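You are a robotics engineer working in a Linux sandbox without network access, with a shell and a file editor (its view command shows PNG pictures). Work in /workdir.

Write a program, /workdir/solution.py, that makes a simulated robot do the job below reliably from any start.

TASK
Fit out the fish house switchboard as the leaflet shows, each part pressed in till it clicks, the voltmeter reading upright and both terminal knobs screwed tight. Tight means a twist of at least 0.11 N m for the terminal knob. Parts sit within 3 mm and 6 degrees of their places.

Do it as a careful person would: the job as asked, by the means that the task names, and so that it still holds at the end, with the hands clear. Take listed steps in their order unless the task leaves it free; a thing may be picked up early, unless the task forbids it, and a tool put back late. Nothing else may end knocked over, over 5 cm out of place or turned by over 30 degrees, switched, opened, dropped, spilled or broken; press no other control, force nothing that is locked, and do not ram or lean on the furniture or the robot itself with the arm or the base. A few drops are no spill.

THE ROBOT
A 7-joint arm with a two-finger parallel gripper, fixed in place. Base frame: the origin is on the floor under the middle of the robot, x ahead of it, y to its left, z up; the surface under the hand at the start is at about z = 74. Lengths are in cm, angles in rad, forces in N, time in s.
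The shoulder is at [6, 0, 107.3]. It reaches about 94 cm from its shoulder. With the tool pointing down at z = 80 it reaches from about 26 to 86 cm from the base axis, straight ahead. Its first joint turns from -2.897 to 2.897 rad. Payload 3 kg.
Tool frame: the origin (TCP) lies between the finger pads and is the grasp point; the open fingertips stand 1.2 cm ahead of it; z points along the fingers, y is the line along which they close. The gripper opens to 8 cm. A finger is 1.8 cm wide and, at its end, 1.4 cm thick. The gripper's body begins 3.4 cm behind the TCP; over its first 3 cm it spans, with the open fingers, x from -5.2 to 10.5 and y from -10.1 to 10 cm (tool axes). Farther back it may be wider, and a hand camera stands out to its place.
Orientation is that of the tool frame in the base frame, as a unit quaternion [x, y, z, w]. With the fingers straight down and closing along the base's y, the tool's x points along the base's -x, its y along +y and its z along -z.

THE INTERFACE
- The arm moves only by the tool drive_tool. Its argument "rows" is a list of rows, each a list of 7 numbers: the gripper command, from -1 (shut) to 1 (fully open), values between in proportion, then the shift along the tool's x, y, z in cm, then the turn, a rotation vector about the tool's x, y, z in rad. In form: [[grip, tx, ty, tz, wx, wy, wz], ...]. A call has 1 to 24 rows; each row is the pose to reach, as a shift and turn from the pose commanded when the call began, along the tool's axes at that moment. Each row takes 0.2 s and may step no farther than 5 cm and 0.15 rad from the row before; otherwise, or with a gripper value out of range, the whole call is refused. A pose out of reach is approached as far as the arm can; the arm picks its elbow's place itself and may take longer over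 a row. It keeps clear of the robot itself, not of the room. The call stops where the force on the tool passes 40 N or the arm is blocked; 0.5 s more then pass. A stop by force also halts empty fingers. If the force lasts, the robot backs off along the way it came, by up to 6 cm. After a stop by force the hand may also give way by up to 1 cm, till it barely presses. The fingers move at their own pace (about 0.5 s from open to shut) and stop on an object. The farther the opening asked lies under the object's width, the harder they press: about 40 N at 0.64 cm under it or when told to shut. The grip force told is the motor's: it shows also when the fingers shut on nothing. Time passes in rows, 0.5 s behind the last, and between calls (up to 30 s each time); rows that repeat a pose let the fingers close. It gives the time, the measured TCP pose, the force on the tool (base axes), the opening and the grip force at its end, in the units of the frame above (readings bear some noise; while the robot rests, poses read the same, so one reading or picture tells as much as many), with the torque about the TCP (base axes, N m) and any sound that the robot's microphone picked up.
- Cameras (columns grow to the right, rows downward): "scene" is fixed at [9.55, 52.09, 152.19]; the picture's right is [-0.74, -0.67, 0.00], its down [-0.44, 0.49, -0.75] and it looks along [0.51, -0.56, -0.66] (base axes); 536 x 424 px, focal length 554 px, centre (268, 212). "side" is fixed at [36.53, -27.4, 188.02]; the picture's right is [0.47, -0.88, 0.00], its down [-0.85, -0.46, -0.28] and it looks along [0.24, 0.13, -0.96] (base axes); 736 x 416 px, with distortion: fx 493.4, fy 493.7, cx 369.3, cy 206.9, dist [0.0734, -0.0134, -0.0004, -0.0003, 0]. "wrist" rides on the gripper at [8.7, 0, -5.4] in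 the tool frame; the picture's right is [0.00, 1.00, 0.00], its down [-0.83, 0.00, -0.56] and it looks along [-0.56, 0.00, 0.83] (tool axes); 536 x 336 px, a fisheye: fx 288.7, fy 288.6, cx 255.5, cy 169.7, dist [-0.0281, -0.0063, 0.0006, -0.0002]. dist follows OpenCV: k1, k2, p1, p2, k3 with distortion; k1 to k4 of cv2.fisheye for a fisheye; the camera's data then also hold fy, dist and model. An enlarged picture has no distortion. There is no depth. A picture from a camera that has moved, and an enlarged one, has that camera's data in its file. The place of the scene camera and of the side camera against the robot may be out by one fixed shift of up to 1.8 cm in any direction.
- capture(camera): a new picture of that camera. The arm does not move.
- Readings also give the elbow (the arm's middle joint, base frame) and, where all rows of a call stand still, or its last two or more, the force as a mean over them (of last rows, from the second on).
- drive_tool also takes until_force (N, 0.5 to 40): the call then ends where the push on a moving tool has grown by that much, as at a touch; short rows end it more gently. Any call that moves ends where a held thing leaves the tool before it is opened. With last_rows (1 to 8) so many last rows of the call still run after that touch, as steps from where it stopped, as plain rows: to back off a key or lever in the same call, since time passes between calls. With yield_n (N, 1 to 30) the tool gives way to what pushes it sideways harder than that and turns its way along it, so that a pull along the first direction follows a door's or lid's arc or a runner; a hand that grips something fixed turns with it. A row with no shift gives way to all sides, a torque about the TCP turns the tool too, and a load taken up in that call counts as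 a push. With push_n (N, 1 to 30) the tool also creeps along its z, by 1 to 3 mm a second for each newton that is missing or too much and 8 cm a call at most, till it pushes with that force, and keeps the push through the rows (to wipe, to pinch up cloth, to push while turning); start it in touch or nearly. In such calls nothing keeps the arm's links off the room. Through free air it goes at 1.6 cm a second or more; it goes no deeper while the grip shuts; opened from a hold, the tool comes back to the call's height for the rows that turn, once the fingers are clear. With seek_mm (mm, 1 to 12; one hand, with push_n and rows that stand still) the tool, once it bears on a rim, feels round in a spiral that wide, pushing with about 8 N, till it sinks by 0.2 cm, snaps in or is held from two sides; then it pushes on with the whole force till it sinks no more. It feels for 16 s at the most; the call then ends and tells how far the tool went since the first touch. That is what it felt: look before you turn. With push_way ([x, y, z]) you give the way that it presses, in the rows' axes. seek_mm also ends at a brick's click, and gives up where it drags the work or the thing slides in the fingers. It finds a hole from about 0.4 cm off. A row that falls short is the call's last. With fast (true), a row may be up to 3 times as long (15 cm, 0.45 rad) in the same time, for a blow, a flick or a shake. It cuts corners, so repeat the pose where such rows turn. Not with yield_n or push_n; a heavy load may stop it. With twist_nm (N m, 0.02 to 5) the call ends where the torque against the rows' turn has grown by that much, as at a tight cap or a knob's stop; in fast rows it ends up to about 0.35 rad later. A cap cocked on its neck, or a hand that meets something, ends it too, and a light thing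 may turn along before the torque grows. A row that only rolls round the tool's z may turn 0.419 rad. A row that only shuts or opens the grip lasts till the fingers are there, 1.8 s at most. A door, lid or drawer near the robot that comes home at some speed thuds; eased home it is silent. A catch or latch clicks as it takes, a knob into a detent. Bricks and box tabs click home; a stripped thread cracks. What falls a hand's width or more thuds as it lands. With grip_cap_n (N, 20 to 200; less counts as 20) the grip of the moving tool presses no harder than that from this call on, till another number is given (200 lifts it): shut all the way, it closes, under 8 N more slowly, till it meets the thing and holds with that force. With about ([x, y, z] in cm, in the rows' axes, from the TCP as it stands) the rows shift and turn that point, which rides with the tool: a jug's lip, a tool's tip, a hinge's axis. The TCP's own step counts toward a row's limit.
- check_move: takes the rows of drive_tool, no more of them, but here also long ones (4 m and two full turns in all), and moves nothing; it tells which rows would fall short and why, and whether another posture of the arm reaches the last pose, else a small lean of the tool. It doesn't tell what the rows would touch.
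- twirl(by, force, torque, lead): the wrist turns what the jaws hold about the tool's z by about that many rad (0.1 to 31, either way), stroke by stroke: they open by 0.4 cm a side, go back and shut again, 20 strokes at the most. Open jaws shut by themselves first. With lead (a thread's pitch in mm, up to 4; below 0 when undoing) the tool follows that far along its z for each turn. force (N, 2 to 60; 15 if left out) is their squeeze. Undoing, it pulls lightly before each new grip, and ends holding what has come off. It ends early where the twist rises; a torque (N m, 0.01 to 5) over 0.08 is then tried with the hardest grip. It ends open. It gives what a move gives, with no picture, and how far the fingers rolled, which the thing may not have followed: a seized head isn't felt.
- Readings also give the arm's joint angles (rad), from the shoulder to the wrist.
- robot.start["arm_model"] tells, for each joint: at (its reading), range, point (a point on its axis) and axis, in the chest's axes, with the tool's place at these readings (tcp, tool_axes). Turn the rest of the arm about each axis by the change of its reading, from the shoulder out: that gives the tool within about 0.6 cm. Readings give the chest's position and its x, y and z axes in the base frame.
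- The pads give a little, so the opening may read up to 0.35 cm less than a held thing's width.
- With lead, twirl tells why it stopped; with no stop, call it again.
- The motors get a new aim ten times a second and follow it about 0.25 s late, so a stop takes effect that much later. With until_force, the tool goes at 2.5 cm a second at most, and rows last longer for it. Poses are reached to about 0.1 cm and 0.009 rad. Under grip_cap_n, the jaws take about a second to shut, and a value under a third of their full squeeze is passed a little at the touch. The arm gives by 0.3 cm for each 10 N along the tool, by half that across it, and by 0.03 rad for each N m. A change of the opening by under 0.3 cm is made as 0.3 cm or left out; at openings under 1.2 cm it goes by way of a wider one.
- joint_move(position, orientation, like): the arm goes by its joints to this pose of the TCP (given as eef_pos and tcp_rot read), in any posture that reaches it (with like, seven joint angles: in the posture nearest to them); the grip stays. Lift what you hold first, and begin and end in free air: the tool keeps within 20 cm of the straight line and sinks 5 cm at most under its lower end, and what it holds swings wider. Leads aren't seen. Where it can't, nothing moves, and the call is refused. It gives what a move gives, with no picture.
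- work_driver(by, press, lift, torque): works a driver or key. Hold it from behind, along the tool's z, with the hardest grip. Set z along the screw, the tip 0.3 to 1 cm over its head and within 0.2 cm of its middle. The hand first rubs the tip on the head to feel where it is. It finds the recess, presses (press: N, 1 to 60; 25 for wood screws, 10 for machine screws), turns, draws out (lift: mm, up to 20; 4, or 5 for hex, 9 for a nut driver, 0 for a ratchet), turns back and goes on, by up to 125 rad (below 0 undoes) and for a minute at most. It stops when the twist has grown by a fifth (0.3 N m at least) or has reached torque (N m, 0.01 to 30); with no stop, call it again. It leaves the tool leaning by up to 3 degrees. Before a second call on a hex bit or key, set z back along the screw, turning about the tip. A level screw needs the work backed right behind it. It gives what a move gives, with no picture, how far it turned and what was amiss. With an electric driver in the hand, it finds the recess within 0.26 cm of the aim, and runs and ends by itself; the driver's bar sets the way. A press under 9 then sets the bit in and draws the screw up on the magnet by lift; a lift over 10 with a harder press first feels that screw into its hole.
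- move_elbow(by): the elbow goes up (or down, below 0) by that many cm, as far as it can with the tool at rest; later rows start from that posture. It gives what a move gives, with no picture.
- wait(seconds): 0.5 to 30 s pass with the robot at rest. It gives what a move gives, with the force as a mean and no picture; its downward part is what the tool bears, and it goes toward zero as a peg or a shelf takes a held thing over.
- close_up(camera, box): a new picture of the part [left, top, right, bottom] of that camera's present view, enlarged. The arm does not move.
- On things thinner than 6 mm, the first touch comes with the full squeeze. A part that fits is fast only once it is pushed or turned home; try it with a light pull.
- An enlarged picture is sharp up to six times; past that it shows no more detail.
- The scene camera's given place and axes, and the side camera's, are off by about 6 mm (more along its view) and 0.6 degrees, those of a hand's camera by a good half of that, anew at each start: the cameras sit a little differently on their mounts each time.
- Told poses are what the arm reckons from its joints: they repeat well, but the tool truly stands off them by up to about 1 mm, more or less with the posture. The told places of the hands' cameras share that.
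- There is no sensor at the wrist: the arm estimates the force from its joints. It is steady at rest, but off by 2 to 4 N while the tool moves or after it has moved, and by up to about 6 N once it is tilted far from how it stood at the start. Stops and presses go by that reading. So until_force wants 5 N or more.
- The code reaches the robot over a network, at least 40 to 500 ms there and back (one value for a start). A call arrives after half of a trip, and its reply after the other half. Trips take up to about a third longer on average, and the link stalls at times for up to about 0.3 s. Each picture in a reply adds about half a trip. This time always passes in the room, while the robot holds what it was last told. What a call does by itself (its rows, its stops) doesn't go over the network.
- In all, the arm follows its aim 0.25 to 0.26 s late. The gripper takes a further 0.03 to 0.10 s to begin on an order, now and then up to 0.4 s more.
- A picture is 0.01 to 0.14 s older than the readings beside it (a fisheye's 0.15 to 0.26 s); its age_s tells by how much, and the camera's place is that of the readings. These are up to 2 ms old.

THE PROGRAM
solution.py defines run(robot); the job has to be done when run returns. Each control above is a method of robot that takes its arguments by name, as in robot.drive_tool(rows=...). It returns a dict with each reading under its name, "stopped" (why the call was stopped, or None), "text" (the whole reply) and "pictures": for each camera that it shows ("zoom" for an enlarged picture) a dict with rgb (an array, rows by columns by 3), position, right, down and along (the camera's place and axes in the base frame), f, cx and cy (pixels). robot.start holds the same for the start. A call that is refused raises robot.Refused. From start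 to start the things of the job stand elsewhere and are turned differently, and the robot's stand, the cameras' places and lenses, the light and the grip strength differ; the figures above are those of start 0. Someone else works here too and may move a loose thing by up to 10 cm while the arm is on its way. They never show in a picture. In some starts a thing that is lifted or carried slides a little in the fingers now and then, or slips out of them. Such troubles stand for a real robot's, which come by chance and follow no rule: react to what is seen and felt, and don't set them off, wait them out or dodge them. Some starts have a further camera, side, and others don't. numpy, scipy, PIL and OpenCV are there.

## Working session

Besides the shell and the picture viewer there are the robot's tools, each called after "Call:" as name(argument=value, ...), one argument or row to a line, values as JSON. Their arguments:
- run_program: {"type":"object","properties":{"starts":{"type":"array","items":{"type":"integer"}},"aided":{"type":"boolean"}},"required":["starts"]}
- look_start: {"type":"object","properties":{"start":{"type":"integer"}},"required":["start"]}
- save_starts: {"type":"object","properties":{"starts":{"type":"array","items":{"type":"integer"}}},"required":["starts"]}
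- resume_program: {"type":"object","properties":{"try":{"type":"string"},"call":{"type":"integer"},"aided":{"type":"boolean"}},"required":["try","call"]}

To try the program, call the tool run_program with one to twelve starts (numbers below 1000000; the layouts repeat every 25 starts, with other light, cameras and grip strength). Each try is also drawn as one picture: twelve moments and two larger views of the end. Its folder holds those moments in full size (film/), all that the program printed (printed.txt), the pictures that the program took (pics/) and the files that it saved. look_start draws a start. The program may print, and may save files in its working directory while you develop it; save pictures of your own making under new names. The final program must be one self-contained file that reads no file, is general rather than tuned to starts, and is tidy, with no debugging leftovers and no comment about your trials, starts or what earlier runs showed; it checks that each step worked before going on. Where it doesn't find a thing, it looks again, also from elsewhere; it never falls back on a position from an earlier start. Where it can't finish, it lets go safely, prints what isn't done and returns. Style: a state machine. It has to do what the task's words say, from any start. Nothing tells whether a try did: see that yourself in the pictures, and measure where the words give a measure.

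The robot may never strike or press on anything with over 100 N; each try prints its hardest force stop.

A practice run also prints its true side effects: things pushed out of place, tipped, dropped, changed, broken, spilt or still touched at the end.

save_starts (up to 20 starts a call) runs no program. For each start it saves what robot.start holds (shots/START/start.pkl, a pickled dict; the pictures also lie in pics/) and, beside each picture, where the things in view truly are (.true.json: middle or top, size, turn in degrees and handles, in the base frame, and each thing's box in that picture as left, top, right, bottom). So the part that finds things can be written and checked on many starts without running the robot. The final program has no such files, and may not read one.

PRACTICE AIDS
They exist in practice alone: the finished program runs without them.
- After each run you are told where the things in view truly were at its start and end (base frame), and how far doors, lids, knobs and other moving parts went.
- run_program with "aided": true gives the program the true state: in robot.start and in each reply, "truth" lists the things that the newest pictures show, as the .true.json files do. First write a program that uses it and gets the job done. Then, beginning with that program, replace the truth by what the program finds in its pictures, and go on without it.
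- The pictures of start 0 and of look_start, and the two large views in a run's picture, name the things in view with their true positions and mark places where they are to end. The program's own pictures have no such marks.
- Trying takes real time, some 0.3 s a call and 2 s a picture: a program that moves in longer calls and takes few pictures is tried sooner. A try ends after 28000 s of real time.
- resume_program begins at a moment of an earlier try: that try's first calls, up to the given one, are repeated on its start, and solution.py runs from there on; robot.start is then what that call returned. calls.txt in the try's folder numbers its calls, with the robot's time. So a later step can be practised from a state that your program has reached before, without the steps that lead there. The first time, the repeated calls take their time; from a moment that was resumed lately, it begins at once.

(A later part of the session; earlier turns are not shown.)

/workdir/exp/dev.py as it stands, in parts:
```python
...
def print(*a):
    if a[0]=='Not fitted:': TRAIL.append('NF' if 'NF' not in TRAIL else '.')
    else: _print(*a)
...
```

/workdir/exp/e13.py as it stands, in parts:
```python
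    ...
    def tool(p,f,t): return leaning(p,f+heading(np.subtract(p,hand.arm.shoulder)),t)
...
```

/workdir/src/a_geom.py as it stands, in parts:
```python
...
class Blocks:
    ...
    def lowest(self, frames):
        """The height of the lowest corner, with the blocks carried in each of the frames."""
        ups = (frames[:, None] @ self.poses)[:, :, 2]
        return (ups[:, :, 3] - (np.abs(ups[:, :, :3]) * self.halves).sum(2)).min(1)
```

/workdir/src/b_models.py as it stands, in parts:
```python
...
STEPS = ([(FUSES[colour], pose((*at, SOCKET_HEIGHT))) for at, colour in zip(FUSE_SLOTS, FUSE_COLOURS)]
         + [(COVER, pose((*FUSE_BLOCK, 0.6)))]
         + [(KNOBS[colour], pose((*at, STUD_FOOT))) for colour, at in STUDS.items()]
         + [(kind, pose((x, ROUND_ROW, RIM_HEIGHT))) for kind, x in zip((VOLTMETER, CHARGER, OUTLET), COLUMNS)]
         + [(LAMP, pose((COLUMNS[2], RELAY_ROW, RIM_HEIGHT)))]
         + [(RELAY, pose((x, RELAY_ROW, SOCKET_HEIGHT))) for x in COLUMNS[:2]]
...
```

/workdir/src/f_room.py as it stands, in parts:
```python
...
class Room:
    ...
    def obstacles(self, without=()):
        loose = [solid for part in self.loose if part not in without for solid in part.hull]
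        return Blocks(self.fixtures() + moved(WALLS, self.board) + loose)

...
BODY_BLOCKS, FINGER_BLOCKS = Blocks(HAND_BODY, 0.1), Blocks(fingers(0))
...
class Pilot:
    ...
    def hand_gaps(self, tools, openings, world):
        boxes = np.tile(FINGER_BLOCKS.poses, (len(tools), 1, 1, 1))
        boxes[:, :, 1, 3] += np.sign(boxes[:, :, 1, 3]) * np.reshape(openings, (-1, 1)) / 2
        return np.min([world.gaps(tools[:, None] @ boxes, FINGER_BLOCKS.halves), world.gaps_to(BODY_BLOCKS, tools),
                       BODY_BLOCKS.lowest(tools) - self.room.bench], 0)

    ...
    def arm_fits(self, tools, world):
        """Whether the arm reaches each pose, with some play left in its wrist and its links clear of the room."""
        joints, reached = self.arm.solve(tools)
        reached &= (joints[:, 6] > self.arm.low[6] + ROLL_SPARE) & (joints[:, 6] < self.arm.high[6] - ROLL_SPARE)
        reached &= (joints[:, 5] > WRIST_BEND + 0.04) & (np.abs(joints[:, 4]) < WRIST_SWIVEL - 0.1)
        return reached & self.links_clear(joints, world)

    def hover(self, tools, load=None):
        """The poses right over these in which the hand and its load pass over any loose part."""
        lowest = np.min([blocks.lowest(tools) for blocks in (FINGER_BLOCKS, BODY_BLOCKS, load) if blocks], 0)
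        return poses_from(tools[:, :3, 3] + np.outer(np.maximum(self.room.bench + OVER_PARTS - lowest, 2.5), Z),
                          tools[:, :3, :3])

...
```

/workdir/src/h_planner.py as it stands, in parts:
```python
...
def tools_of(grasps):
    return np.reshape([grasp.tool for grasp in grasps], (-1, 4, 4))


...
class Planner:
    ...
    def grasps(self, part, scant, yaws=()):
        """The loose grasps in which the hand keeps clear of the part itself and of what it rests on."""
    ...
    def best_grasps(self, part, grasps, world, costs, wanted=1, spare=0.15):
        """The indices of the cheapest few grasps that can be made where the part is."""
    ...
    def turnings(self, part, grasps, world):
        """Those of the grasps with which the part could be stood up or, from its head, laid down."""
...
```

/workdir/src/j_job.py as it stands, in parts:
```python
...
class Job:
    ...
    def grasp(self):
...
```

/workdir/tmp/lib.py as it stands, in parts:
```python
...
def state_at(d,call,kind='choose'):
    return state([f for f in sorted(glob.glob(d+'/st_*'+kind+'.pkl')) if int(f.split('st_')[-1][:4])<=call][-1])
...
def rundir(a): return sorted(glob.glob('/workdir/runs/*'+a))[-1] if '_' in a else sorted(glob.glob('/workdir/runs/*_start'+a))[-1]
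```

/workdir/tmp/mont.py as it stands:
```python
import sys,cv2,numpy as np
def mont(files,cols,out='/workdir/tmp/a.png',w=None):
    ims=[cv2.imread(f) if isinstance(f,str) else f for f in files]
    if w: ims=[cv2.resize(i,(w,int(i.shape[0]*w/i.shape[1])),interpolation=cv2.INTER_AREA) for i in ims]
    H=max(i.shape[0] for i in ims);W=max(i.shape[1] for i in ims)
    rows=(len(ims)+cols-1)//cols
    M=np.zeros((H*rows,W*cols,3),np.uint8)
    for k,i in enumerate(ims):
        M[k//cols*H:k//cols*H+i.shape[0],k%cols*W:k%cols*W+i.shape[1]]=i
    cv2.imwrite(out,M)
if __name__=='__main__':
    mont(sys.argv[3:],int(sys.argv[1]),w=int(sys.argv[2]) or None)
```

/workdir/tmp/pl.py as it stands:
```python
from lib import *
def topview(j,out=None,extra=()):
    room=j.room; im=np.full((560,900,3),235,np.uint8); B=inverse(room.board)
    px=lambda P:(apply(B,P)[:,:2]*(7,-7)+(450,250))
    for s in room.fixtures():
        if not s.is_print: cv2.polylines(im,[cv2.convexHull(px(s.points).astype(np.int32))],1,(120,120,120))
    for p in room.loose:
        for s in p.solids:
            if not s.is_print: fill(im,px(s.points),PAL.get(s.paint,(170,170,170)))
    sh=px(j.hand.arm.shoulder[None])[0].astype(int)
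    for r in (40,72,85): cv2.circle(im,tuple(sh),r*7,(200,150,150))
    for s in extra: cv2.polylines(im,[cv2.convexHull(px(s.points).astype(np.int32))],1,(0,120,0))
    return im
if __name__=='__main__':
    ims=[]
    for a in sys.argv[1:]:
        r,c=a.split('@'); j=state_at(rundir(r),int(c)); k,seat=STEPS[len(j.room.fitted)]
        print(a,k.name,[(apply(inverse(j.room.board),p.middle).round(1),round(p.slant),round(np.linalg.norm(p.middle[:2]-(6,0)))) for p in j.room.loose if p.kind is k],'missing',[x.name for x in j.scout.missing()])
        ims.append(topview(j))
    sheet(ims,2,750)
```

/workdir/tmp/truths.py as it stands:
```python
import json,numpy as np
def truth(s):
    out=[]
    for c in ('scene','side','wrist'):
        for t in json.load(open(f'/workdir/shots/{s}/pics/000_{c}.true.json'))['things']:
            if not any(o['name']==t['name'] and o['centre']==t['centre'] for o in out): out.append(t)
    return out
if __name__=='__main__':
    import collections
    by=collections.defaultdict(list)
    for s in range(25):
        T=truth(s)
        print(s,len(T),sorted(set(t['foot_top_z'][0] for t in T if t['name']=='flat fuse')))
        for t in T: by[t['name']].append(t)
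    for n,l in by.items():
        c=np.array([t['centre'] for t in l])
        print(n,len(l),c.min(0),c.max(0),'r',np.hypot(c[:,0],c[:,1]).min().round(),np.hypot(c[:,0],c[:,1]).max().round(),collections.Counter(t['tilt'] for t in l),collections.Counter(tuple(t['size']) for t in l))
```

```bash
cd /workdir && cat src/h_planner.py
```

```text
# ---------------------------------------------------------------- planning

PAD = np.array(list(itertools.product(np.linspace(-PAD_HALF, PAD_HALF, 19), np.linspace(-PAD_HALF, TIP, 22))))
LOOSE_TILTS, FITTING_TILTS = (0, 6, 12, 18, 24, 32, 44, 47, 50, -6, -12, -24), (0, 8, 16, -8, 24)
THIN, JAW_PLAY, RELEASE = 0.45, 1.3, 0.85


@dataclass
class Grasp:
    """A tool pose for taking a part at some spot. Its width is None where the jaws meet the part askew."""
    tool: np.ndarray
    spot: np.ndarray
    width: float
    opening: float
    cost: float


@dataclass
class Transfer:
    """One journey of a part, onto the "board", the "rack" or the "bench", and how many will follow it."""
    part: Part
    grasp: Grasp
    goal: np.ndarray
    onto: str
    cost: float
    to_follow: int

    @property
    def held(self):
        """The part's pose in the tool's frame."""
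        return inverse(self.grasp.tool) @ self.part.pose


def tools_of(grasps):
    return np.reshape([grasp.tool for grasp in grasps], (-1, 4, 4))


def pinch(spot, across, up, tilt, rise, clearance):
    """The tool pose whose pads cover a spot that lies so high over a floor, with their corners clear of that floor."""
    ahead = np.cross(up, across)
    sine, cosine = np.sin(np.radians(tilt)), np.cos(np.radians(tilt))
    heights = PAD @ (sine, -cosine)
    lift = max(clearance - heights.min(), rise - heights.mean())
    covering = PAD[heights + lift < max(2 * rise, clearance + THIN)]
    place = spot + (lift - rise) * up - (covering @ (cosine, sine)).mean() * ahead
    return pose(place, np.c_[ahead, across, -up]) @ turn(Y, tilt)


def fitting_grasps(part, tilt):
    """Grasps from above that leave free all that goes into the board."""
    return [Grasp(part.pose @ pinch(grip.height * Z, side * grip.axis, Z, tilt, grip.height, grip.height - 0.35),
                  apply(part.pose, grip.height * Z), grip.width, min(grip.width + JAW_PLAY, FULL_OPENING), 0)
            for grip in part.kind.grips if grip.firm for side in (1, -1)]


def loose_grasps(part, yaws=()):
    """Grasps with level jaws: at the part's grips and, askew, across its middle along the given headings."""
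    corners, floor = apply(part.pose, part.kind.points), part.floor
    lines = [(part.pose[:3, :3] @ grip.axis, apply(part.pose, grip.height * Z), grip.width) for grip in part.kind.grips]
    lines = [(unit(across * (1, 1, 0)), spot, width) for across, spot, width in lines if abs(across[2]) < 0.14]
    lines += [(turn(Z, yaw)[:3, 0], part.middle, None) for yaw in yaws]
    grasps = []
    for (across, spot, width), side, tilt in itertools.product(lines, (1, -1), LOOSE_TILTS):
        rise = spot[2] - floor
        span = 2 * np.abs((corners - spot) @ across).max()
        tool = pinch(spot, side * across, Z, tilt, rise, 0 if rise < THIN else 0.2)
        cost = abs(tilt) / 25 + (0 if width else 4 + 3 * span / part.kind.radius)
        if span < FULL_OPENING - 0.5:
            grasps.append(Grasp(tool, spot, width, min(span + JAW_PLAY, FULL_OPENING), cost))
    return grasps


def scant_grasps(part, grasps):
    """The grasps with less play in the jaws, and shifted every way in which the pads' rims still catch the part."""
    floor, top = part.floor, apply(part.pose, part.kind.points)[:, 2].max()
    can_rise = top - floor > 1.4 and not (part.kind.is_round and 25 < part.slant < 155)
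    heights = np.arange(floor + 0.025, top, 0.05)
    scant = []
    for grasp, rise in itertools.product(grasps, (0, 1) if can_rise else (0,)):
        lifted = raised(grasp.tool, rise * (top - 0.8 - FINGER_BLOCKS.lowest(grasp.tool[None])[0]))
        ahead, line = np.cross(Z, lifted[:3, 1]), grasp.spot * (1, 1, 0) + np.outer(heights, Z)
        for shift in np.arange(-1.25, 1.3, 0.25):
            on_pad = (line - lifted[:3, 3] - shift * ahead) @ lifted[:3, :3]
            covered = 0.05 * ((np.abs(on_pad[:, 0]) < PAD_HALF - 0.1) & (np.abs(on_pad[:, 2]) < TIP - 0.05)).sum()
            if covered >= min(0.5, 0.45 * (top - floor)):
                scant.append(Grasp(pose(shift * ahead) @ lifted, grasp.spot, None if rise else grasp.width,
                                   grasp.opening - JAW_PLAY / 2, grasp.cost + 4 * abs(shift) + rise))
    return scant


class Planner:
    """Works out a part's next journey.

    An upright part is fitted. One that lies is first stood up, a fuse in the rack, and one on its head is
    first laid down. A part that can't be taken in the way that this needs is first shifted to a better spot.
    """

    def __init__(self, pilot):
        self.pilot, self.room = pilot, pilot.room
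        self.failed, self.taken = [], []

    def next_journey(self, parts, seat):
        """The journey that brings one of the parts nearest to the seat, or None."""
        plans = [plan for plan in (self.plan(part, seat) for part in parts) if plan]
        if plans:
            return min(plans, key=lambda plan: 20 * plan.to_follow + plan.cost)
        shifts = (self.shifting(part, self.room.obstacles([part])) for part in parts)
        return self.clearing(parts, seat) or next(filter(None, shifts), None)

    def plan(self, part, seat, without=()):
        """The part's next journey, with the likeliest sort of grasp that serves, or None."""
        world = self.room.obstacles([part, *without])
        if part.slant < 25:
            tilts = FITTING_TILTS[:1] if part.kind.family == "knob" else FITTING_TILTS
            choices = (self.fittings(part, seat, tilt, world) for tilt in tilts)
        else:
            choices = (self.turnings(part, self.grasps(part, scant), world) for scant in (False, True))
        for onward in filter(None, choices):
            for best in self.best_grasps(part, [t.grasp for t in onward], world, [t.cost for t in onward]):
                return onward[best]
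            shift = None if self.room.is_in_slot(part) else self.shifting(part, world, onward)
            if shift:
                return shift
        return None

    def clearing(self, parts, seat):
        """A journey that takes another part out of the way of one of these."""
        for part in parts:
            spots = [part.middle] + [self.room.rack[:3, 3]] * (part.kind.family == "fuse")
            others = sorted((other for other in self.room.loose if other is not part),
                            key=lambda other: np.linalg.norm(np.subtract(spots, other.middle), axis=1).min())[:6]
            for count in range(1, len(others) + 1):
                wanted = self.plan(part, seat, others[:count])
                if wanted:
                    poses = (wanted.grasp.tool, wanted.goal @ inverse(wanted.held))
                    kept = [solid for tool in poses for solid in moved(HAND_BODY + fingers(wanted.grasp.opening), tool)]
                    kept = Blocks(kept)
                    for other in sorted(others[:count], key=lambda other: kept.gaps_to(Blocks(other.kind.hull), other.pose[None])):
                        transfer = self.shifting(other, self.room.obstacles([other]), kept_free=kept)
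                        if transfer:
                            return transfer
        return None

    def reachable(self, tools, gaps, costs, world, wanted=1):
        """The indices of the cheapest few poses that have room for the hand and that the arm gets to from above."""
        order = np.argsort(costs + 2 * np.maximum(1.2 - gaps, 0))
        order, found = order[((gaps > 0.15) & self.pilot.arm.within_span(tools))[order]], []
        for batch in np.array_split(order, len(order) // 80 + 1) if len(order) else []:
            both = np.concatenate([tools[batch], self.pilot.hover(tools[batch])])
            found += list(batch[self.pilot.arm_fits(both, world).reshape(2, -1).all(0)])
            if len(found) >= wanted:
                break
        return found[:wanted]

    def grasps(self, part, scant, yaws=()):
        """The loose grasps in which the hand keeps clear of the part itself and of what it rests on."""
        grasps = loose_grasps(part, yaws)
        grasps = scant_grasps(part, grasps) if scant else grasps
        tools, openings = tools_of(grasps), [grasp.opening for grasp in grasps]
        itself = Blocks(part.solids)
        gaps = np.where(np.less(openings, FULL_OPENING), itself.gaps_to(BODY_BLOCKS, tools),
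                        self.pilot.hand_gaps(tools, openings, itself))
        gaps = np.minimum(gaps, BODY_BLOCKS.lowest(tools) - part.floor)
        return [grasp for grasp, gap in zip(grasps, gaps) if gap > 0.18]

    def best_grasps(self, part, grasps, world, costs, wanted=1, spare=0.15):
        """The indices of the cheapest few grasps that can be made where the part is."""
        if not grasps:
            return []
        tools, openings = tools_of(grasps), [grasp.opening for grasp in grasps]
        lift = pose(0.45 * Z * (part.floor > self.room.bench + 0.5))
        gaps = self.pilot.hand_gaps(lift @ tools, openings, world) + 0.05 - spare
        costs = np.array(costs) + self.pilot.efforts(tools)
        for tool in self.failed:
            unlike = (np.abs(tools - tool)[:, :3] / (1, 1, 1, 5)).max((1, 2))
            costs += 6 * (unlike < 0.3) + 6 * (unlike < 0.05)
        return self.reachable(tools, gaps, costs, world, wanted)

    def fittings(self, part, seat, tilt, world):
        """All grasps of that tilt with which the upright part could be put on its seat."""
        goals = np.array([seat @ turn(Z, yaw) for yaw in range(0, 360, part.kind.repeat or 45)])
        options = []
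        for grasp in fitting_grasps(part, tilt):
            tools = goals @ inverse(part.pose) @ grasp.tool
            gaps = self.pilot.hand_gaps(pose(0.3 * Z) @ tools, grasp.width + RELEASE, world)
            costs = self.pilot.efforts(tools, grasp.tool) + np.maximum(0.8 - gaps, 0) + abs(tilt)
            options += [Transfer(part, grasp, goals[i], "board", costs[i], 0)
                        for i in self.reachable(tools, gaps, costs, world)]
        return options

    def turnings(self, part, grasps, world):
        """Those of the grasps with which the part could be stood up or, from its head, laid down."""
        kind, options = part.kind, []
        slants = [0] if part.slant < 135 else np.multiply((1, -1), angle_between(kind.rests[1][:3, 2], Z))
        for grasp, slant in itertools.product(grasps, slants):
            across, axis = grasp.tool[:3, 1], part.pose[:3, 2]
            swing = turn(across, slant - np.degrees(np.arctan2(np.cross(Z, axis) @ across, axis[2])))
            attitude = kind.settled(swing @ pose(axes=part.pose[:3, :3]))
            tool = attitude @ inverse(part.pose) @ grasp.tool
            if kind.family == "fuse" and slant == 0:
                goals, onto, drop = self.rack_goals(part), "rack", RACK_HEIGHT - kind.depth
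            else:
                goals, onto, drop = None, "bench", 0
            if FINGER_BLOCKS.lowest(tool[None])[0] + drop > -0.05 and BODY_BLOCKS.lowest(tool[None])[0] + drop > 0:
                goals = self.bench_goals(kind, attitude, world) if goals is None else goals
                options.append(self.placing(part, grasp, goals, onto, world, 0.6 if onto == "rack" else 0))
        return [option for option in options if option]

    def shifting(self, part, world, onward=(), kept_free=None):
        """A journey over the bench, to a spot where one of the onward journeys can begin."""
        goals = self.bench_goals(part.kind, part.kind.settled(pose(axes=part.pose[:3, :3])), world)
        if kept_free:
            goals = goals[kept_free.gaps_to(Blocks(part.kind.hull), goals) > 2]
        if onward:
            good = set()
            for transfer in sorted(onward, key=lambda transfer: transfer.cost)[::len(onward) // 4 + 1]:
                tools = goals @ inverse(transfer.held)
                gaps = np.minimum(world.gaps_to(BODY_BLOCKS, tools), world.gaps_to(FINGER_BLOCKS, tools) - 1) - 1.3
                good.update(self.reachable(tools, gaps, self.detours(part, goals), world, 60))
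            goals = goals[sorted(good)]
        for scant in (False, True) if len(goals) else ():
            grasps = self.grasps(part, scant, heading(self.room.board[:3, 0]) + np.arange(0, 180, 10))
            for i in self.best_grasps(part, grasps, world, [grasp.cost for grasp in grasps], 8, 0 if scant else 0.15):
                transfer = self.placing(part, grasps[i], goals, "bench", world)
                if transfer:
                    transfer.to_follow = 1 + scant + max([0] + [other.to_follow for other in onward])
                    return transfer
        return None

    def putting_back(self, transfer, held):
        """The journey to a free spot of the bench for a part in the jaws, turned as it was taken."""
        part, world = transfer.part, self.room.obstacles()
        attitude = pose(axes=transfer.grasp.tool[:3, :3] @ held[:3, :3])
        part = Part(part.kind, pose(self.pilot.hand.aim[:3, 3]) @ attitude)
        grasp = Grasp(part.pose @ inverse(held), part.middle, transfer.grasp.width, transfer.grasp.opening, 0)
        return self.placing(part, grasp, self.bench_goals(part.kind, part.kind.settled(attitude), world), "bench", world, 0.4)

    def rack_goals(self, part):
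        goals = [self.room.rack @ pose((*slot, 0)) @ turn(Z, yaw) for slot in RACK_SLOTS for yaw in (0, 180)]
        return np.reshape([goal for goal in goals if all(np.linalg.norm(other.middle - goal[:3, 3]) > 3
                                                         for other in self.room.loose if other is not part)], (-1, 4, 4))

    def bench_goals(self, kind, attitude, world):
        """Poses in free spots of the bench, at a handy distance from the arm and away from the bench's edge."""
        spots = poses_from([self.room.on_bench(x, y) for x in range(-52, 53, 4) for y in range(-33, 12, 4)], np.eye(3))
        distances = np.linalg.norm(spots[:, :2, 3] - self.pilot.arm.shoulder[:2], axis=1)
        free = (distances > 43) & (distances < 72) & (world.gaps(spots[:, None], [kind.radius] * 3) > 2)
        for place in self.taken:
            free &= np.linalg.norm(spots[:, :3, 3] - place, axis=1) > 14
        spots = spots[free]
        return (spots[:, None] @ np.array([turn(Z, yaw) @ attitude for yaw in range(0, 360, 30)])).reshape(-1, 4, 4)

    def detours(self, part, goals):
        """What each goal costs for being out of the way, or for being too near the arm to be taken from above."""
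        there, onward, out = (np.linalg.norm((goals[:, :3, 3] - place)[:, :2], axis=1)
                              for place in (part.middle, self.room.board[:3, 3], self.pilot.arm.shoulder))
        return (there + onward) / 20 + np.maximum(50 - out, 0)

    def placing(self, part, grasp, goals, onto, world, short=0.0):
        """The journey to the best of the goals, or None. The hand may stop short of them by some height."""
        if not len(goals):
            return None
        tools = pose(short * Z) @ goals @ inverse(part.pose) @ grasp.tool
        gaps = self.pilot.hand_gaps(tools, grasp.opening, world) - 0.1
        costs = self.pilot.efforts(tools, grasp.tool) + self.detours(part, goals)
        for i in self.reachable(tools, gaps, costs, world):
            return Transfer(part, grasp, goals[i], onto, costs[i] + 2 * max(1.2 - gaps[i], 0), 1 + (part.slant > 135))
        return None
```

```bash
cd /workdir && ls runs/034_start23/*.pkl | head -20; cat tmp/hard.py; cat tmp/lib.py | head -80; grep ">>" runs/034_start23/log.txt | cut -c1-150
```

```text
runs/034_start23/st_0018_survey.pkl
runs/034_start23/st_0029_survey.pkl
runs/034_start23/st_0037_survey.pkl
runs/034_start23/st_0043_survey.pkl
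runs/034_start23/st_0049_survey.pkl
runs/034_start23/st_0055_survey.pkl
runs/034_start23/st_0060_approach.pkl
runs/034_start23/st_0060_choose.pkl
runs/034_start23/st_0060_survey.pkl
runs/034_start23/st_0077_approach.pkl
runs/034_start23/st_0077_choose.pkl
runs/034_start23/st_0081_approach.pkl
runs/034_start23/st_0081_choose.pkl
runs/034_start23/st_0096_approach.pkl
runs/034_start23/st_0096_choose.pkl
runs/034_start23/st_0112_approach.pkl
runs/034_start23/st_0112_choose.pkl
runs/034_start23/st_0128_approach.pkl
runs/034_start23/st_0128_choose.pkl
runs/034_start23/st_0144_approach.pkl
from pl import *
def desc(t): return None if t is None else '%s %s>%s tilt %.0f w %s cost %.1f follow %d'%(t.part.kind.name,apply(inverse(j.room.board),t.part.middle).round(1),t.onto,np.degrees(np.arcsin(t.grasp.tool[2,0])),t.grasp.width,t.grasp.cost,t.to_follow)
if __name__=='__main__':
  for a in sys.argv[1:]:
    r,c=a.split('@'); j=state_at(rundir(r),int(c)); k,seat=STEPS[len(j.room.fitted)]; t0=time.process_time()
    t=j.planner.next_journey([p for p in j.room.loose if p.kind is k],j.room.board@seat); print(a,desc(t),'%.1f s'%(time.process_time()-t0))
import pickle,sys,glob,time,json
sys.path.insert(0,'/workdir/tmp')
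from mont import mont
from truths import truth
for f in sorted(glob.glob('/workdir/src/*.py')): exec(compile(open(f).read(),f,'exec'))
np.set_printoptions(precision=2,suppress=True,linewidth=200)
PAL={'wood':(90,130,170),'red':(0,0,255),'orange':(0,128,255),'yellow':(0,255,255),'green':(0,200,0),'blue':(255,0,0),'dark':(0,0,0),'pale':(255,255,255)}
def toneimg(t): return (t@np.array([PAL[k] for k in TONES])).astype(np.uint8)
def draw(view,solids,T,im=None,col=(0,255,0),sp=0.1):
    im=view.raw[:,:,::-1].copy() if im is None else im
    P,_,_=outline(solids,apply(inverse(T),view.eye),sp)
    for q in view.project(apply(T,P)):
        if np.abs(q).max()<2000: cv2.circle(im,tuple((q*16).astype(int)),8,col,-1,cv2.LINE_AA,4)
    return im
def mkview(rec,lens):
    name,raw,f,centre,told,opening=rec[:6]
    v=View(dict(rgb=raw,f=f,cx=centre[0]+.5,cy=centre[1]+.5,right=told[:3,0],down=told[:3,1],along=told[:3,2],position=told[:3,3]),lens,opening); v.name=name; return v
def load(path):
    D=pickle.load(open(path,'rb')); L=Lens(D['seating'],D['gains']); D['lens']=L; D['V']=[mkview(r,L) for r in D['views']]; return D
def loadrun(d,name='survey.pkl'):
    D=pickle.load(open(f'{d}/{name}','rb')); L=Lens(D['seating'],D['gains']); D['lens']=L
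    files=sorted(glob.glob(f'{d}/pics/*zoom*.png'),key=lambda f:int(f.split('/')[-1].split('_')[0])); assert len(files)==len(D['views']),(len(files),len(D['views']))
    D['V']=[mkview((r[0],cv2.imread(f)[:,:,::-1].copy(),*r[2:]),L) for r,f in zip(D['views'],files)]
    D['room']=Room(D['board'],D['leaflet'],D['rack']); return D
class Rb: Refused=Exception
def state(path):
    class U(pickle.Unpickler):
        def persistent_load(s,p): return KINDS[p[1]] if p[0]=='kind' else None if p[0]=='robot' else globals()[p[1]]
    return U(open(path,'rb')).load()[0]
def state_at(d,call,kind='choose'):
    return state([f for f in sorted(glob.glob(d+'/st_*'+kind+'.pkl')) if int(f.split('st_')[-1][:4])<=call][-1])
def picfiles(d): return sorted(glob.glob(f'{d}/pics/*zoom*.png'),key=lambda f:int(f.split('/')[-1].split('_')[0]))
def runview(d,n):
    V=pickle.load(open(d+'/views.pkl','rb')); r=V[n]; F=picfiles(d)
    return mkview((r[0],cv2.imread(F[n+len(F)-len(V)])[:,:,::-1].copy(),*r[2:6]),Lens(r[6],r[7]))
def sheet(ims,cols=4,w=380,out='/workdir/tmp/a.png'):
    ims=[cv2.resize(i,(w,w*i.shape[0]//i.shape[1]),interpolation=cv2.INTER_AREA) for i in ims]; ims+=[ims[0]*0]*(-len(ims)%cols)
    cv2.imwrite(out,np.vstack([np.hstack(ims[i:i+cols]) for i in range(0,len(ims),cols)]))
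def rundir(a): return sorted(glob.glob('/workdir/runs/*'+a))[-1] if '_' in a else sorted(glob.glob('/workdir/runs/*_start'+a))[-1]
  >> 0 red fuse [ 72.21 -42.24  74.25] sl89 y-70 -> bench [62.66  0.73 74.21] tilt 0 width None
  >> 0 red fuse [62.95  0.68 74.22] sl89 y-10 -> bench [62.66  0.73 74.21] tilt 0 width 1.88
  >> 0 red fuse [63.16  0.81 74.22] sl89 y5 -> bench [62.66  0.65 74.21] tilt 0 width 1.88
  >> 0 red fuse [62.95  0.68 74.22] sl89 y5 -> bench [62.66  0.65 74.21] tilt 0 width 1.88
  >> 0 red fuse [62.95  0.68 74.22] sl89 y5 -> bench [62.66  0.65 74.21] tilt 0 width 1.88
  >> 0 red fuse [62.95  0.68 74.22] sl89 y5 -> bench [62.66  0.65 74.21] tilt 0 width 1.88
  >> 0 red fuse [62.95  0.68 74.22] sl89 y5 -> bench [62.66  0.65 74.21] tilt 0 width 1.88
  >> 0 red fuse [62.95  0.68 74.22] sl89 y5 -> bench [62.66  0.65 74.21] tilt 0 width 1.88
  >> 0 red fuse [62.95  0.68 74.22] sl89 y5 -> bench [62.66  0.65 74.21] tilt 0 width 1.88
  >> 0 red fuse [62.95  0.68 74.22] sl89 y5 -> bench [62.66  0.65 74.21] tilt 0 width 1.88
  >> 0 red fuse [62.95  0.68 74.22] sl89 y5 -> bench [62.66  0.65 74.21] tilt 0 width 1.88
  >> 0 red fuse [62.95  0.68 74.22] sl89 y5 -> bench [62.66  0.65 74.21] tilt 0 width 1.88
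  >> 0 red fuse [62.95  0.68 74.22] sl89 y5 -> bench [62.66  0.65 74.21] tilt 0 width 1.88
  >> 0 red fuse [62.95  0.68 74.22] sl89 y5 -> bench [62.66  0.65 74.21] tilt 0 width 1.88
```

```bash
cd /workdir && cat src/f_room.py
```

```text
# ---------------------------------------------------------------- the room

@dataclass(eq=False)
class Part:
    kind: Kind
    pose: np.ndarray

    @property
    def middle(self):
        return apply(self.pose, self.kind.middle)

    @property
    def slant(self):
        return angle_between(self.pose[:3, 2], Z)

    @property
    def floor(self):
        return apply(self.pose, self.kind.points)[:, 2].min()

    @property
    def hull(self):
        return moved(self.kind.hull, self.pose)

    @property
    def solids(self):
        return moved(self.kind.solids, self.pose)


@dataclass
class Room:
    """What is known of the bench and of all that is on it."""
    board: np.ndarray
    leaflet: np.ndarray = None
    rack: np.ndarray = None
    loose: list = field(default_factory=list)
    fitted: list = field(default_factory=list)

    @property
    def bench(self):
        return self.board[2, 3] - BOARD_HEIGHT

    def on_bench(self, x, y, height=0.0):
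        return apply(self.board, (x, y, height - BOARD_HEIGHT))

    def is_over_board(self, point):
        x, y, z = apply(inverse(self.board), point)
        return abs(x) < BOARD_SIZE[0] / 2 and abs(y) < BOARD_SIZE[1] / 2 and z > -0.5

    def is_in_slot(self, part):
        slots = [] if self.rack is None else apply(self.rack, [(*slot, 0) for slot in RACK_SLOTS])
        return (part.kind.family == "fuse" and part.slant < 25
                and any(np.linalg.norm(slot - part.pose[:3, 3]) < 0.5 for slot in slots))

    def bears(self, part):
        """Whether the part would rest on what is under it."""
        drop = cast(self.fixtures(), part.middle + 50 * Z, -Z[None])[1][0] - 50
        under = max(self.bench, part.middle[2] - drop)
        return abs(part.floor - under) < 0.4 or self.is_in_slot(part)

    def levels_at(self, view, point):
        """The heights on which a thing may rest that shows at this point."""
        if self.is_over_board(point):
            return [self.board[2, 3]]
        rack_top = self.bench + RACK_HEIGHT
        over = view.on_level(view.project(point), rack_top)
        near_rack = self.rack is not None and (np.abs(apply(inverse(self.rack), over)) < np.add(RACK_SIZE, 3)[[0, 1, 1]] / 2).all()
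        return [self.bench] + [rack_top, rack_top - FUSES["red"].depth] * bool(near_rack)

    def fixtures(self):
        """All that stays where it is. Till the leaflet is found, it is taken to stand right behind the board."""
        guesses = [self.board @ pose((x, 12, -BOARD_HEIGHT)) for x in (-12, 12)]
        solids = moved(BOARD, self.board)
        for leaflet in guesses if self.leaflet is None else [self.leaflet]:
            solids += moved(LEAFLET + EASEL, leaflet)
        solids += [] if self.rack is None else moved(RACK, self.rack)
        return solids + [solid for part in self.fitted for solid in part.hull]

    def obstacles(self, without=()):
        loose = [solid for part in self.loose if part not in without for solid in part.hull]
        return Blocks(self.fixtures() + moved(WALLS, self.board) + loose)

    def holes(self):
        """The air over the half of the board that has holes in it, into which a small part could fall."""
        return Blocks([box((COLUMNS[1], 0), (17, 18), 0, 40, "any").moved(self.board)])


# ---------------------------------------------------------------- ways through the room

BODY_BLOCKS, FINGER_BLOCKS = Blocks(HAND_BODY, 0.1), Blocks(fingers(0))
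ROLL_SPARE, OVER_PARTS = 0.16, 5.2
LIFTS, BULGES = (0, 2, 4, 7, 11, 16, 23), (0, 6, -6, 12, -12, 20, -20, 30, -30)


class Pilot:
    """Finds poses and paths in which the arm keeps clear of the room."""

    def __init__(self, hand, room):
        self.hand, self.arm, self.room = hand, hand.arm, room

    def hand_gaps(self, tools, openings, world):
        boxes = np.tile(FINGER_BLOCKS.poses, (len(tools), 1, 1, 1))
        boxes[:, :, 1, 3] += np.sign(boxes[:, :, 1, 3]) * np.reshape(openings, (-1, 1)) / 2
        return np.min([world.gaps(tools[:, None] @ boxes, FINGER_BLOCKS.halves), world.gaps_to(BODY_BLOCKS, tools),
                       BODY_BLOCKS.lowest(tools) - self.room.bench], 0)

    def links_clear(self, joints, world):
        links, halves = self.arm.links(joints)
        lowest = links[:, 0, 2, 3] - np.abs(links[:, 0, 2, :3]) @ halves[0]
        return (world.gaps(links, halves) > 0.8) & (lowest > self.room.bench + 0.5)

    def arm_fits(self, tools, world):
        """Whether the arm reaches each pose, with some play left in its wrist and its links clear of the room."""
        joints, reached = self.arm.solve(tools)
        reached &= (joints[:, 6] > self.arm.low[6] + ROLL_SPARE) & (joints[:, 6] < self.arm.high[6] - ROLL_SPARE)
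        reached &= (joints[:, 5] > WRIST_BEND + 0.04) & (np.abs(joints[:, 4]) < WRIST_SWIVEL - 0.1)
        return reached & self.links_clear(joints, world)

    def hover(self, tools, load=None):
        """The poses right over these in which the hand and its load pass over any loose part."""
        lowest = np.min([blocks.lowest(tools) for blocks in (FINGER_BLOCKS, BODY_BLOCKS, load) if blocks], 0)
        return poses_from(tools[:, :3, 3] + np.outer(np.maximum(self.room.bench + OVER_PARTS - lowest, 2.5), Z),
                          tools[:, :3, :3])

    def ways_to(self, goal):
        """Lists of stops, each a pose with its joint angles, the shortest list first.

        The first stop lies right over the hand and the last right over the goal. One more may bow the way to a side.
        """
        arm, start = self.arm, self.hand.aim
        tops = min(start[2, 3], goal[2, 3]) + np.array(LIFTS)
        ups, overs = (np.array([raised(end, max(0, top - end[2, 3])) for top in tops]) for end in (start, goal))
        (firsts, _), (lasts, reached) = arm.solve(ups, self.hand.joints), arm.solve(overs)
        means, aside = (firsts + lasts) / 2, unit(np.cross(Z, (goal - start)[:3, 3]))
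        ways = [(LIFTS[i], [(ups[i], firsts[i]), (overs[i], lasts[i])]) for i in np.flatnonzero(reached)]
        halfway = (ups[:, :3, 3] + overs[:, :3, 3]) / 2
        middles = np.concatenate([poses_from(halfway + bulge * aside, arm.forward(means)[0][:, :3, :3]) for bulge in BULGES])
        between, passed = arm.solve(middles, np.tile(means, (len(BULGES), 1)))
        for k in np.flatnonzero(passed & np.tile(reached, len(BULGES))):
            bulge, i = BULGES[k // len(LIFTS)], k % len(LIFTS)
            ways.append((LIFTS[i] + 5 + 0.3 * abs(bulge),
                         [(ups[i], firsts[i]), (middles[k], between[k]), (overs[i], lasts[i])]))
        return [stops for _, stops in sorted(ways, key=lambda way: way[0])]

    def keeps_near_line(self, stops):
        """Whether each swing stays as near to the straight line as the robot asks for."""
        for (start, first), (end, last) in zip(stops, stops[1:]):
            places = self.arm.forward(np.linspace(first, last, 9))[0][:, :3, 3]
            if (np.linalg.norm(places - np.linspace(start[:3, 3], end[:3, 3], 9), axis=1).max() > 16
                    or places[:, 2].min() < min(start[2, 3], end[2, 3]) - 4):
                return False
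        return True

    def route(self, goal, world, load=None, shunned=None):
        """The stops on a short clear way to the goal, or None. The load also keeps out of the shunned blocks."""
        ways, opening = self.ways_to(goal), max(self.hand.opening, self.hand.asked)
        at_ends = self.hand_gaps(np.array([self.hand.aim, goal]), opening, world).min()
        for margin in (1.2, np.clip(at_ends - 0.1, 0.05, 0.4)):
            for stops in ways:
                joints = self.arm.sweep([angles for _, angles in stops])
                tools = self.arm.forward(joints)[0]
                lowest = min(blocks.lowest(tools).min() for blocks in (FINGER_BLOCKS, BODY_BLOCKS, load) if blocks)
                if lowest < self.room.bench + OVER_PARTS - 0.7:
                    continue
                gaps = self.hand_gaps(tools, opening, world)
                if load:
                    gaps = np.minimum(gaps, world.gaps_to(load, tools))
                if load and shunned and margin > 1:
                    gaps = np.minimum(gaps, shunned.gaps_to(load, tools) + margin)
                if gaps.min() >= margin and self.links_clear(joints, world).all() and self.keeps_near_line(stops):
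                    return stops
        return None

    def efforts(self, tools, start=None):
        """How much of a journey it is to each pose, roughly in seconds."""
        start = self.hand.aim if start is None else start
        return (np.abs(self.arm.roll_for(tools) - self.arm.roll_for(start[None])) * 1.5
                + np.arccos(np.clip(tools[:, :3, 2] @ start[:3, 2], -1, 1))
                + np.linalg.norm(tools[:, :3, 3] - start[:3, 3], axis=1) / 22)

    def viewpoints(self, target, distance, facing=None, tilts=(0, 24, 45)):
        """Poses from which the camera looks down on a point, the handiest first."""
        tools, costs = [], []
        for side, tilt in itertools.product(range(0, 360, 30), tilts):
            tool = leaning((0, 0, 0), side + heading(target - self.arm.shoulder), tilt)
            camera = tool @ CAMERA_MOUNT @ turn(X, 10)
            eye = target - distance * camera[:3, 2]
            blocked = cast(self.room.fixtures(), eye, camera[None, :3, 2])[1][0] < distance - 2
            tools.append(pose(eye - camera[:3, 3]) @ tool)
            costs.append(abs(tilt - 24) / 15 + 20 * blocked + (0 if facing is None else abs(wrapped(side - facing)) / 3))
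        tools, world = np.array(tools), self.room.obstacles()
        good = (self.hand_gaps(tools, FULL_OPENING, world) > 2) & self.arm_fits(tools, world)
        order = np.argsort(costs + self.efforts(tools))
        return list(tools[order[good[order]]])
```

```bash
cd /workdir/tmp && cat > dbg1.py <<'E'
from hard import *
j=state_at(rundir('034_start23'),112); k,seat=STEPS[0]; P=j.planner
parts=[p for p in j.room.loose if p.kind is k]
for part in parts:
    print(part.middle,part.slant,part.floor,j.room.bench)
    world=j.room.obstacles([part])
    for scant in (False,True):
        gr=P.grasps(part,scant); on=P.turnings(part,gr,world)
        print(scant,len(gr),len(on),sorted(set(round(np.degrees(np.arcsin(t.grasp.tool[2,0]))) for t in on)))
        if not on: continue
        g=[t.grasp for t in on]; tools=tools_of(g)
        gaps=P.pilot.hand_gaps(tools,[x.opening for x in g],world)
        print(gaps[:8], BODY_BLOCKS.lowest(tools)[:8]-j.room.bench, P.pilot.arm_fits(tools,world)[:8], P.pilot.arm_fits(P.pilot.hover(tools),world)[:8])
        print(P.best_grasps(part,g,world,[t.cost for t in on]))
E
OMP_NUM_THREADS=1 python dbg1.py
```

```text
[ 58.25 -58.62  74.25] 88.99927331328132 74.01458337488647 74.0158882256146
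False 24 1 [50]
[-7.26] [0.25] [False] [False]
[]
True 74 1 [50]
[-7.26] [0.25] [False] [False]
[]
[62.95  0.68 74.22] 89.00297614254848 73.97951663958446 74.0158882256146
False 24 1 [50]
[0.22] [0.22] [ True] [ True]
[]
True 74 1 [50]
[0.22] [0.22] [ True] [ True]
[]
```

```bash
cd /workdir && cat src/b_models.py
```

```text
# ---------------------------------------------------------------- the things

# The board's frame lies in the middle of its top, x to the right and y up as its print reads.
BOARD_SIZE, BOARD_HEIGHT = (30.0, 19.0), 4.2
COLUMNS, ROUND_ROW, RELAY_ROW, ROCKER_ROW = (-11.5, -5.8, -0.1), 5.8, 0.0, -6.0
FUSE_BLOCK = (9.3, -3.0)
FUSE_SLOTS = [(FUSE_BLOCK[0] + dx, FUSE_BLOCK[1] + dy) for dy in (2.6, 0, -2.6) for dx in (-1.25, 1.25)]
FUSE_COLOURS = ("red", "yellow", "blue", "red", "yellow", "blue")
STUDS = {"red": (6.8, 6.2), "dark": (11.8, 6.2)}
RIM_HEIGHT, SOCKET_HEIGHT, STUD_FOOT, STUD_TOP = 0.2, 1.4, 0.8, 1.7
FOUR = [(a, b) for a in (-1, 1) for b in (-1, 1)]


def board_solids():
    solids = [box((0, 0), BOARD_SIZE, -BOARD_HEIGHT, 0, "grey")]
    solids += [box((side * 16.1, 0), (2.2, 3.0), -BOARD_HEIGHT, 0.7 - BOARD_HEIGHT, "any") for side in (-1, 1)]
    for at in [(x, ROUND_ROW) for x in COLUMNS] + [(COLUMNS[2], RELAY_ROW)]:
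        solids.append(lathe(at, [(2.0, 0), (2.0, RIM_HEIGHT)], "dark"))
    solids += [box((x, ROCKER_ROW), (2.9, 3.9), 0, RIM_HEIGHT, "dark") for x in COLUMNS]
    for x in COLUMNS[:2]:
        solids.append(box((x, RELAY_ROW), (3.4, 3.4), 0, SOCKET_HEIGHT, "slate"))
        solids += [patch((x + 0.8 * a, RELAY_ROW + 0.8 * b), (0.97, 0.38), SOCKET_HEIGHT, "recess") for a, b in FOUR]
    solids += [box(FUSE_BLOCK, (5.0, 7.8), 0, 0.38, "dark"), box(FUSE_BLOCK, (5.0, 7.8), 0.38, SOCKET_HEIGHT, "white")]
    for (x, y), colour in zip(FUSE_SLOTS, FUSE_COLOURS):
        solids.append(patch((x, y), (1.7, 0.33), SOCKET_HEIGHT, "recess"))
        solids.append(patch((x + np.sign(x - FUSE_BLOCK[0]) * 2.75, y), (1.6, 1.2), 0, colour + " print"))
    for colour, at in STUDS.items():
        solids.append(lathe(at, [(1.09, 0), (1.09, STUD_FOOT - 0.1), (0.99, STUD_FOOT)], colour))
        solids.append(patch(at, 1.2, STUD_FOOT, "brass"))
        solids.append(lathe(at, [(0.3, STUD_FOOT), (0.3, STUD_TOP)], "any", 12))
    return solids


BOARD = board_solids()

# The rack's frame lies in the middle of its top.
RACK_SIZE, RACK_HEIGHT = (12.8, 7.2), 1.8
RACK_SLOTS = [(x, y) for y in (-1.8, 1.8) for x in (-4.2, 0, 4.2)]
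RACK = ([box((0, 0), RACK_SIZE, -RACK_HEIGHT, 0, "timber")]
        + [patch(at, (1.64, 0.17), 0, "slit") for at in RACK_SLOTS])

# The leaflet's frame lies in the middle of its foot, on the bench, y pointing away from its reader.
LEAFLET_SIZE, LEAFLET_LEAN = (42.0, 30.0), 28.0
LEAFLET = [box((0, LEAFLET_SIZE[1] / 2), LEAFLET_SIZE, -0.3, 0, "paper").moved(turn(X, 90 - LEAFLET_LEAN))]
LEAFLET_FOOT = ([box((0, 6), (LEAFLET_SIZE[0], 12), -0.3, 0, "paper").moved(turn(X, 90 - LEAFLET_LEAN))]
                + [box((0, -1.5), (LEAFLET_SIZE[0] + 6, 3), -0.1, 0, "bench")]
                + [box((side * 22.5, 3), (3, 6), -0.1, 0, "bench") for side in (-1, 1)])
EASEL = [box((0, (y + 15) / 2), (LEAFLET_SIZE[0], 15 - y), 0, 1.88 * y, "any") for y in (3, 6, 9, 12)]

# The board is screwed to the middle of its bench. The walls and the shelf keep to these bounds round it.
BENCH_HALF = (68.0, 40.0)
WALLS = [box((0, 60), (400, 40), -80, 100, "any"), box((88, 0), (40, 400), -80, 100, "any"),
         box((0, 51), (400, 40), 31, 100, "any")]


@dataclass(frozen=True, eq=False)
class Grip:
    """A way to hold a part: the line along which the jaws close, the spot, the width there, and if it bears a push."""
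    axis: np.ndarray
    height: float
    width: float
    firm: bool = True


@dataclass(eq=False)
class Kind:
    """A sort of part. Its frame lies in the face that it is seated on, z pointing out of the board.

    It looks the same after a turn of `repeat` degrees. Over its seat, it begins to go in at the height
    `entry` and then sinks freely down to the height `catch`.
    """
    name: str
    family: str
    colour: str
    solids: list
    grips: list
    lying: list
    repeat: int
    entry: float
    catch: float
    points: np.ndarray = field(init=False)
    rests: list = field(init=False)

    def __post_init__(self):
        self.points = np.vstack([solid.points for solid in self.solids if not solid.is_print])
        self.middle = (self.points.min(0) + self.points.max(0)) / 2
        self.radius = np.linalg.norm(self.points - self.middle, axis=1).max()
        self.depth = -self.points[:, 2].min()
        self.top = self.points[:, 2].max()
        self.hull = [box(self.middle[:2], np.ptp(self.points, axis=0)[:2], -self.depth, self.top, "any")]
        self.is_round = self.family in ("round", "knob")
        self.rests = [self.settled(attitude) for attitude in [np.eye(4)] + self.lying]

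    def settled(self, attitude):
        """The pose in which the part, turned like that, rests on z = 0 with its middle over the origin."""
        shift = -apply(attitude, self.middle)
        shift[2] = -apply(attitude, self.points)[:, 2].min()
        return pose(shift) @ attitude


def blade(at, width, length, thickness):
    half, tip = width / 2, 0.12
    outline = [(-half, 0), (-half, tip - length), (tip - half, -length),
               (half - tip, -length), (half, tip - length), (half, 0)]
    return prism(outline, -thickness / 2, thickness / 2, "metal").moved(pose((*at, 0)) @ turn(X, 90))


def all_round(height, width):
    return [Grip(turn(Z, angle)[:3, 0], height, width) for angle in range(0, 180, 15)]


UPSIDE_DOWN = turn(X, 180)


def fuse(colour):
    solids = [box((0, 0), (1.85, 0.46), 0, 1.02, colour, 0.04), box((0, 0), (1.9, 0.5), 1.02, 1.23, colour, 0.04)]
    solids += [blade((side * 0.465, 0), 0.52, 0.65, 0.065) for side in (-1, 1)]
    return Kind(colour + " fuse", "fuse", colour, solids, [Grip(X, 1.0, 1.88, False), Grip(Y, 0.55, 0.48)],
                [turn(X, 89), turn(Y, 90), UPSIDE_DOWN], 180, 0.65, 0.38)


def relay():
    solids = [box((0, 0), (2.8, 2.8), 0, 2.5, "ivory", 0.12)]
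    solids += [blade((0.8 * a, 0.8 * b), 0.63, 1.1, 0.08) for a, b in FOUR]
    solids += [patch((0, side * 1.05), (2.5, 0.2), 2.5, "ink") for side in (-1, 1)]
    grips = [Grip(axis, height, 2.8, firm) for axis in (X, Y) for height, firm in ((1.3, True), (2.1, False))]
    return Kind("relay", "relay", "pale", solids, grips, [turn(Y, 90), turn(X, 90), UPSIDE_DOWN], 180, 1.1, 0.5)


def rocker(colour):
    solids = [box((0, 0), (2.0, 3.02), -1.98, 0, "dark", 0.17), box((0, 0), (2.44, 3.47), 0, 0.9, colour, 0.1)]
    for side in (-1, 1):
        wedge = [(0, 0.9), (side * 1.34, 0.9), (side * 1.34, 1.29), (0, 1.05)]
        solids.append(prism(wedge, -0.96, 0.96, colour).moved(turn(Z, 90) @ turn(X, 90)))
    return Kind(colour + " rocker", "rocker", colour, solids, [Grip(X, 0.5, 2.44), Grip(Y, 0.5, 3.47)],
                [turn(Y, 82.8), turn(X, 82.8), UPSIDE_DOWN], 180, 2.0, 0.7)


def round_part(name, colour, head_paint, face, repeat):
    solids = [lathe((0, 0), [(1.23, -2.6), (1.41, -2.42), (1.41, 0)], "dark"),
              lathe((0, 0), [(1.8, 0), (1.8, 0.88), (1.68, 1.0)], head_paint)] + face
    lying = [turn(Y, 81.1)] + ([UPSIDE_DOWN] if name != "lamp" else [])
    return Kind(name, "round", colour, solids, all_round(0.5, 3.6), lying, repeat, 2.6, 0.15)


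def dial():
    pivot = pose((0, -0.19, 0))
    marks = [patch((0, 0), 3.0, 1.0, "white"),
             prism([(-0.11, -1.18), (0.11, -1.18), (0.21, -0.37), (-0.21, -0.37)], 1.004, 1.008, "ink")]
    marks += [patch((0, 1.22), (0.08, 0.27), 1.004, "ink").moved(pivot @ turn(Z, a)) for a in (-61, -30, 0, 30, 61)]
    return marks + [patch((0, 0.58), (0.09, 1.16), 1.008, "red print").moved(pivot @ turn(Z, 69))]


def knob(colour):
    solids = [lathe((0, 0), [(1.0, 0), (1.0, 1.52), (0.81, 1.79)], colour), patch((0, 0), 1.0, -0.004, "brass")]
    solids[1] = solids[1].moved(pose((0, 0, -0.004)) @ UPSIDE_DOWN)
    name = "red knob" if colour == "red" else "black knob"
    return Kind(name, "knob", colour, solids, all_round(0.85, 2.0), [turn(Y, 90), UPSIDE_DOWN], 0, 0.9, 0.58)


FUSES = {colour: fuse(colour) for colour in ("red", "yellow", "blue")}
ROCKERS = {colour: rocker(colour) for colour in ("green", "blue", "red")}
KNOBS = {colour: knob(colour) for colour in STUDS}
RELAY = relay()
COVER = Kind("fuse cover", "cover", "pale",
             [box((0, 0), (5.66, 8.45), 0, 2.4, "clear", 0.05), patch((0, 0), (2.8, 1.0), 2.4, "white")],
             [Grip(X, 1.35, 5.66)], [turn(Y, 90), turn(X, 90)], 180, 0.8, 0.15)
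VOLTMETER = round_part("voltmeter", "pale", "chrome", dial(), 360)
CHARGER = round_part("USB charger", "blue", "blue",
                     [patch((0, side * 0.45), (1.27, 0.48), 1.0, "ink") for side in (-1, 1)], 180)
OUTLET = round_part("power outlet", "dark", "dark",
                    [patch((0, 0), 2.39, 1.0, "metal"), patch((0, 0), 2.08, 1.004, "dark"),
                     patch((0, 0), 0.5, 1.008, "brass")], 0)
LAMP = round_part("lamp", "orange", "orange",
                  [lathe((0, 0), [(1.5 * np.cos(a), 1.0 + 1.12 * np.sin(a)) for a in np.radians([0, 20, 40, 60, 78])],
                         "orange", 24)], 0)

# The leaflet's steps in their order: each part with its place on the board.
STEPS = ([(FUSES[colour], pose((*at, SOCKET_HEIGHT))) for at, colour in zip(FUSE_SLOTS, FUSE_COLOURS)]
         + [(COVER, pose((*FUSE_BLOCK, 0.6)))]
         + [(KNOBS[colour], pose((*at, STUD_FOOT))) for colour, at in STUDS.items()]
         + [(kind, pose((x, ROUND_ROW, RIM_HEIGHT))) for kind, x in zip((VOLTMETER, CHARGER, OUTLET), COLUMNS)]
         + [(LAMP, pose((COLUMNS[2], RELAY_ROW, RIM_HEIGHT)))]
         + [(RELAY, pose((x, RELAY_ROW, SOCKET_HEIGHT))) for x in COLUMNS[:2]]
         + [(kind, pose((x, ROCKER_ROW, RIM_HEIGHT))) for kind, x in zip(ROCKERS.values(), COLUMNS)])
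KINDS = list(dict.fromkeys(kind for kind, _ in STEPS))

# The hand, in the tool's frame.
FULL_OPENING, TIP, PAD_HALF, LONGEST_SLIDE = 8.0, 1.2, 0.9, 2.0
CAMERA_MOUNT = pose((8.66, 0, -5.32)) @ turn(Y, -34.16) @ turn(Z, 90)
HAND_BODY = [box((0, 0), (4.0, 20.2), -6.5, -3.4, "any"), box((0, 0), (6.2, 20.4), -12.0, -6.5, "any"),
             box((-4.0, 0), (2.5, 3.6), -9.8, -4.6, "any"), box((0, 0), (9.0, 9.0), -26.0, -12.0, "any"),
             box((0, 0), (2.7, 2.7), -2.6, -0.15, "any").moved(CAMERA_MOUNT),
             box((0, 0), (8.0, 1.8), -0.8, 0.8, "any").moved(pose((5.8, 0, -9.0)) @ turn(Y, -30))]


def fingers(opening, grown=0.0):
    solids = []
    for side in (-1, 1):
        for inner, outer, half, back, front in ((0, 1.45, PAD_HALF, -0.9, TIP), (0.7, 2.7, 1.05, -3.4, -0.9)):
            solids.append(box((0, side * (opening + inner + outer) / 2), np.add((2 * half, outer - inner), 2 * grown),
                              back - grown, front + grown, "any"))
    return solids
```

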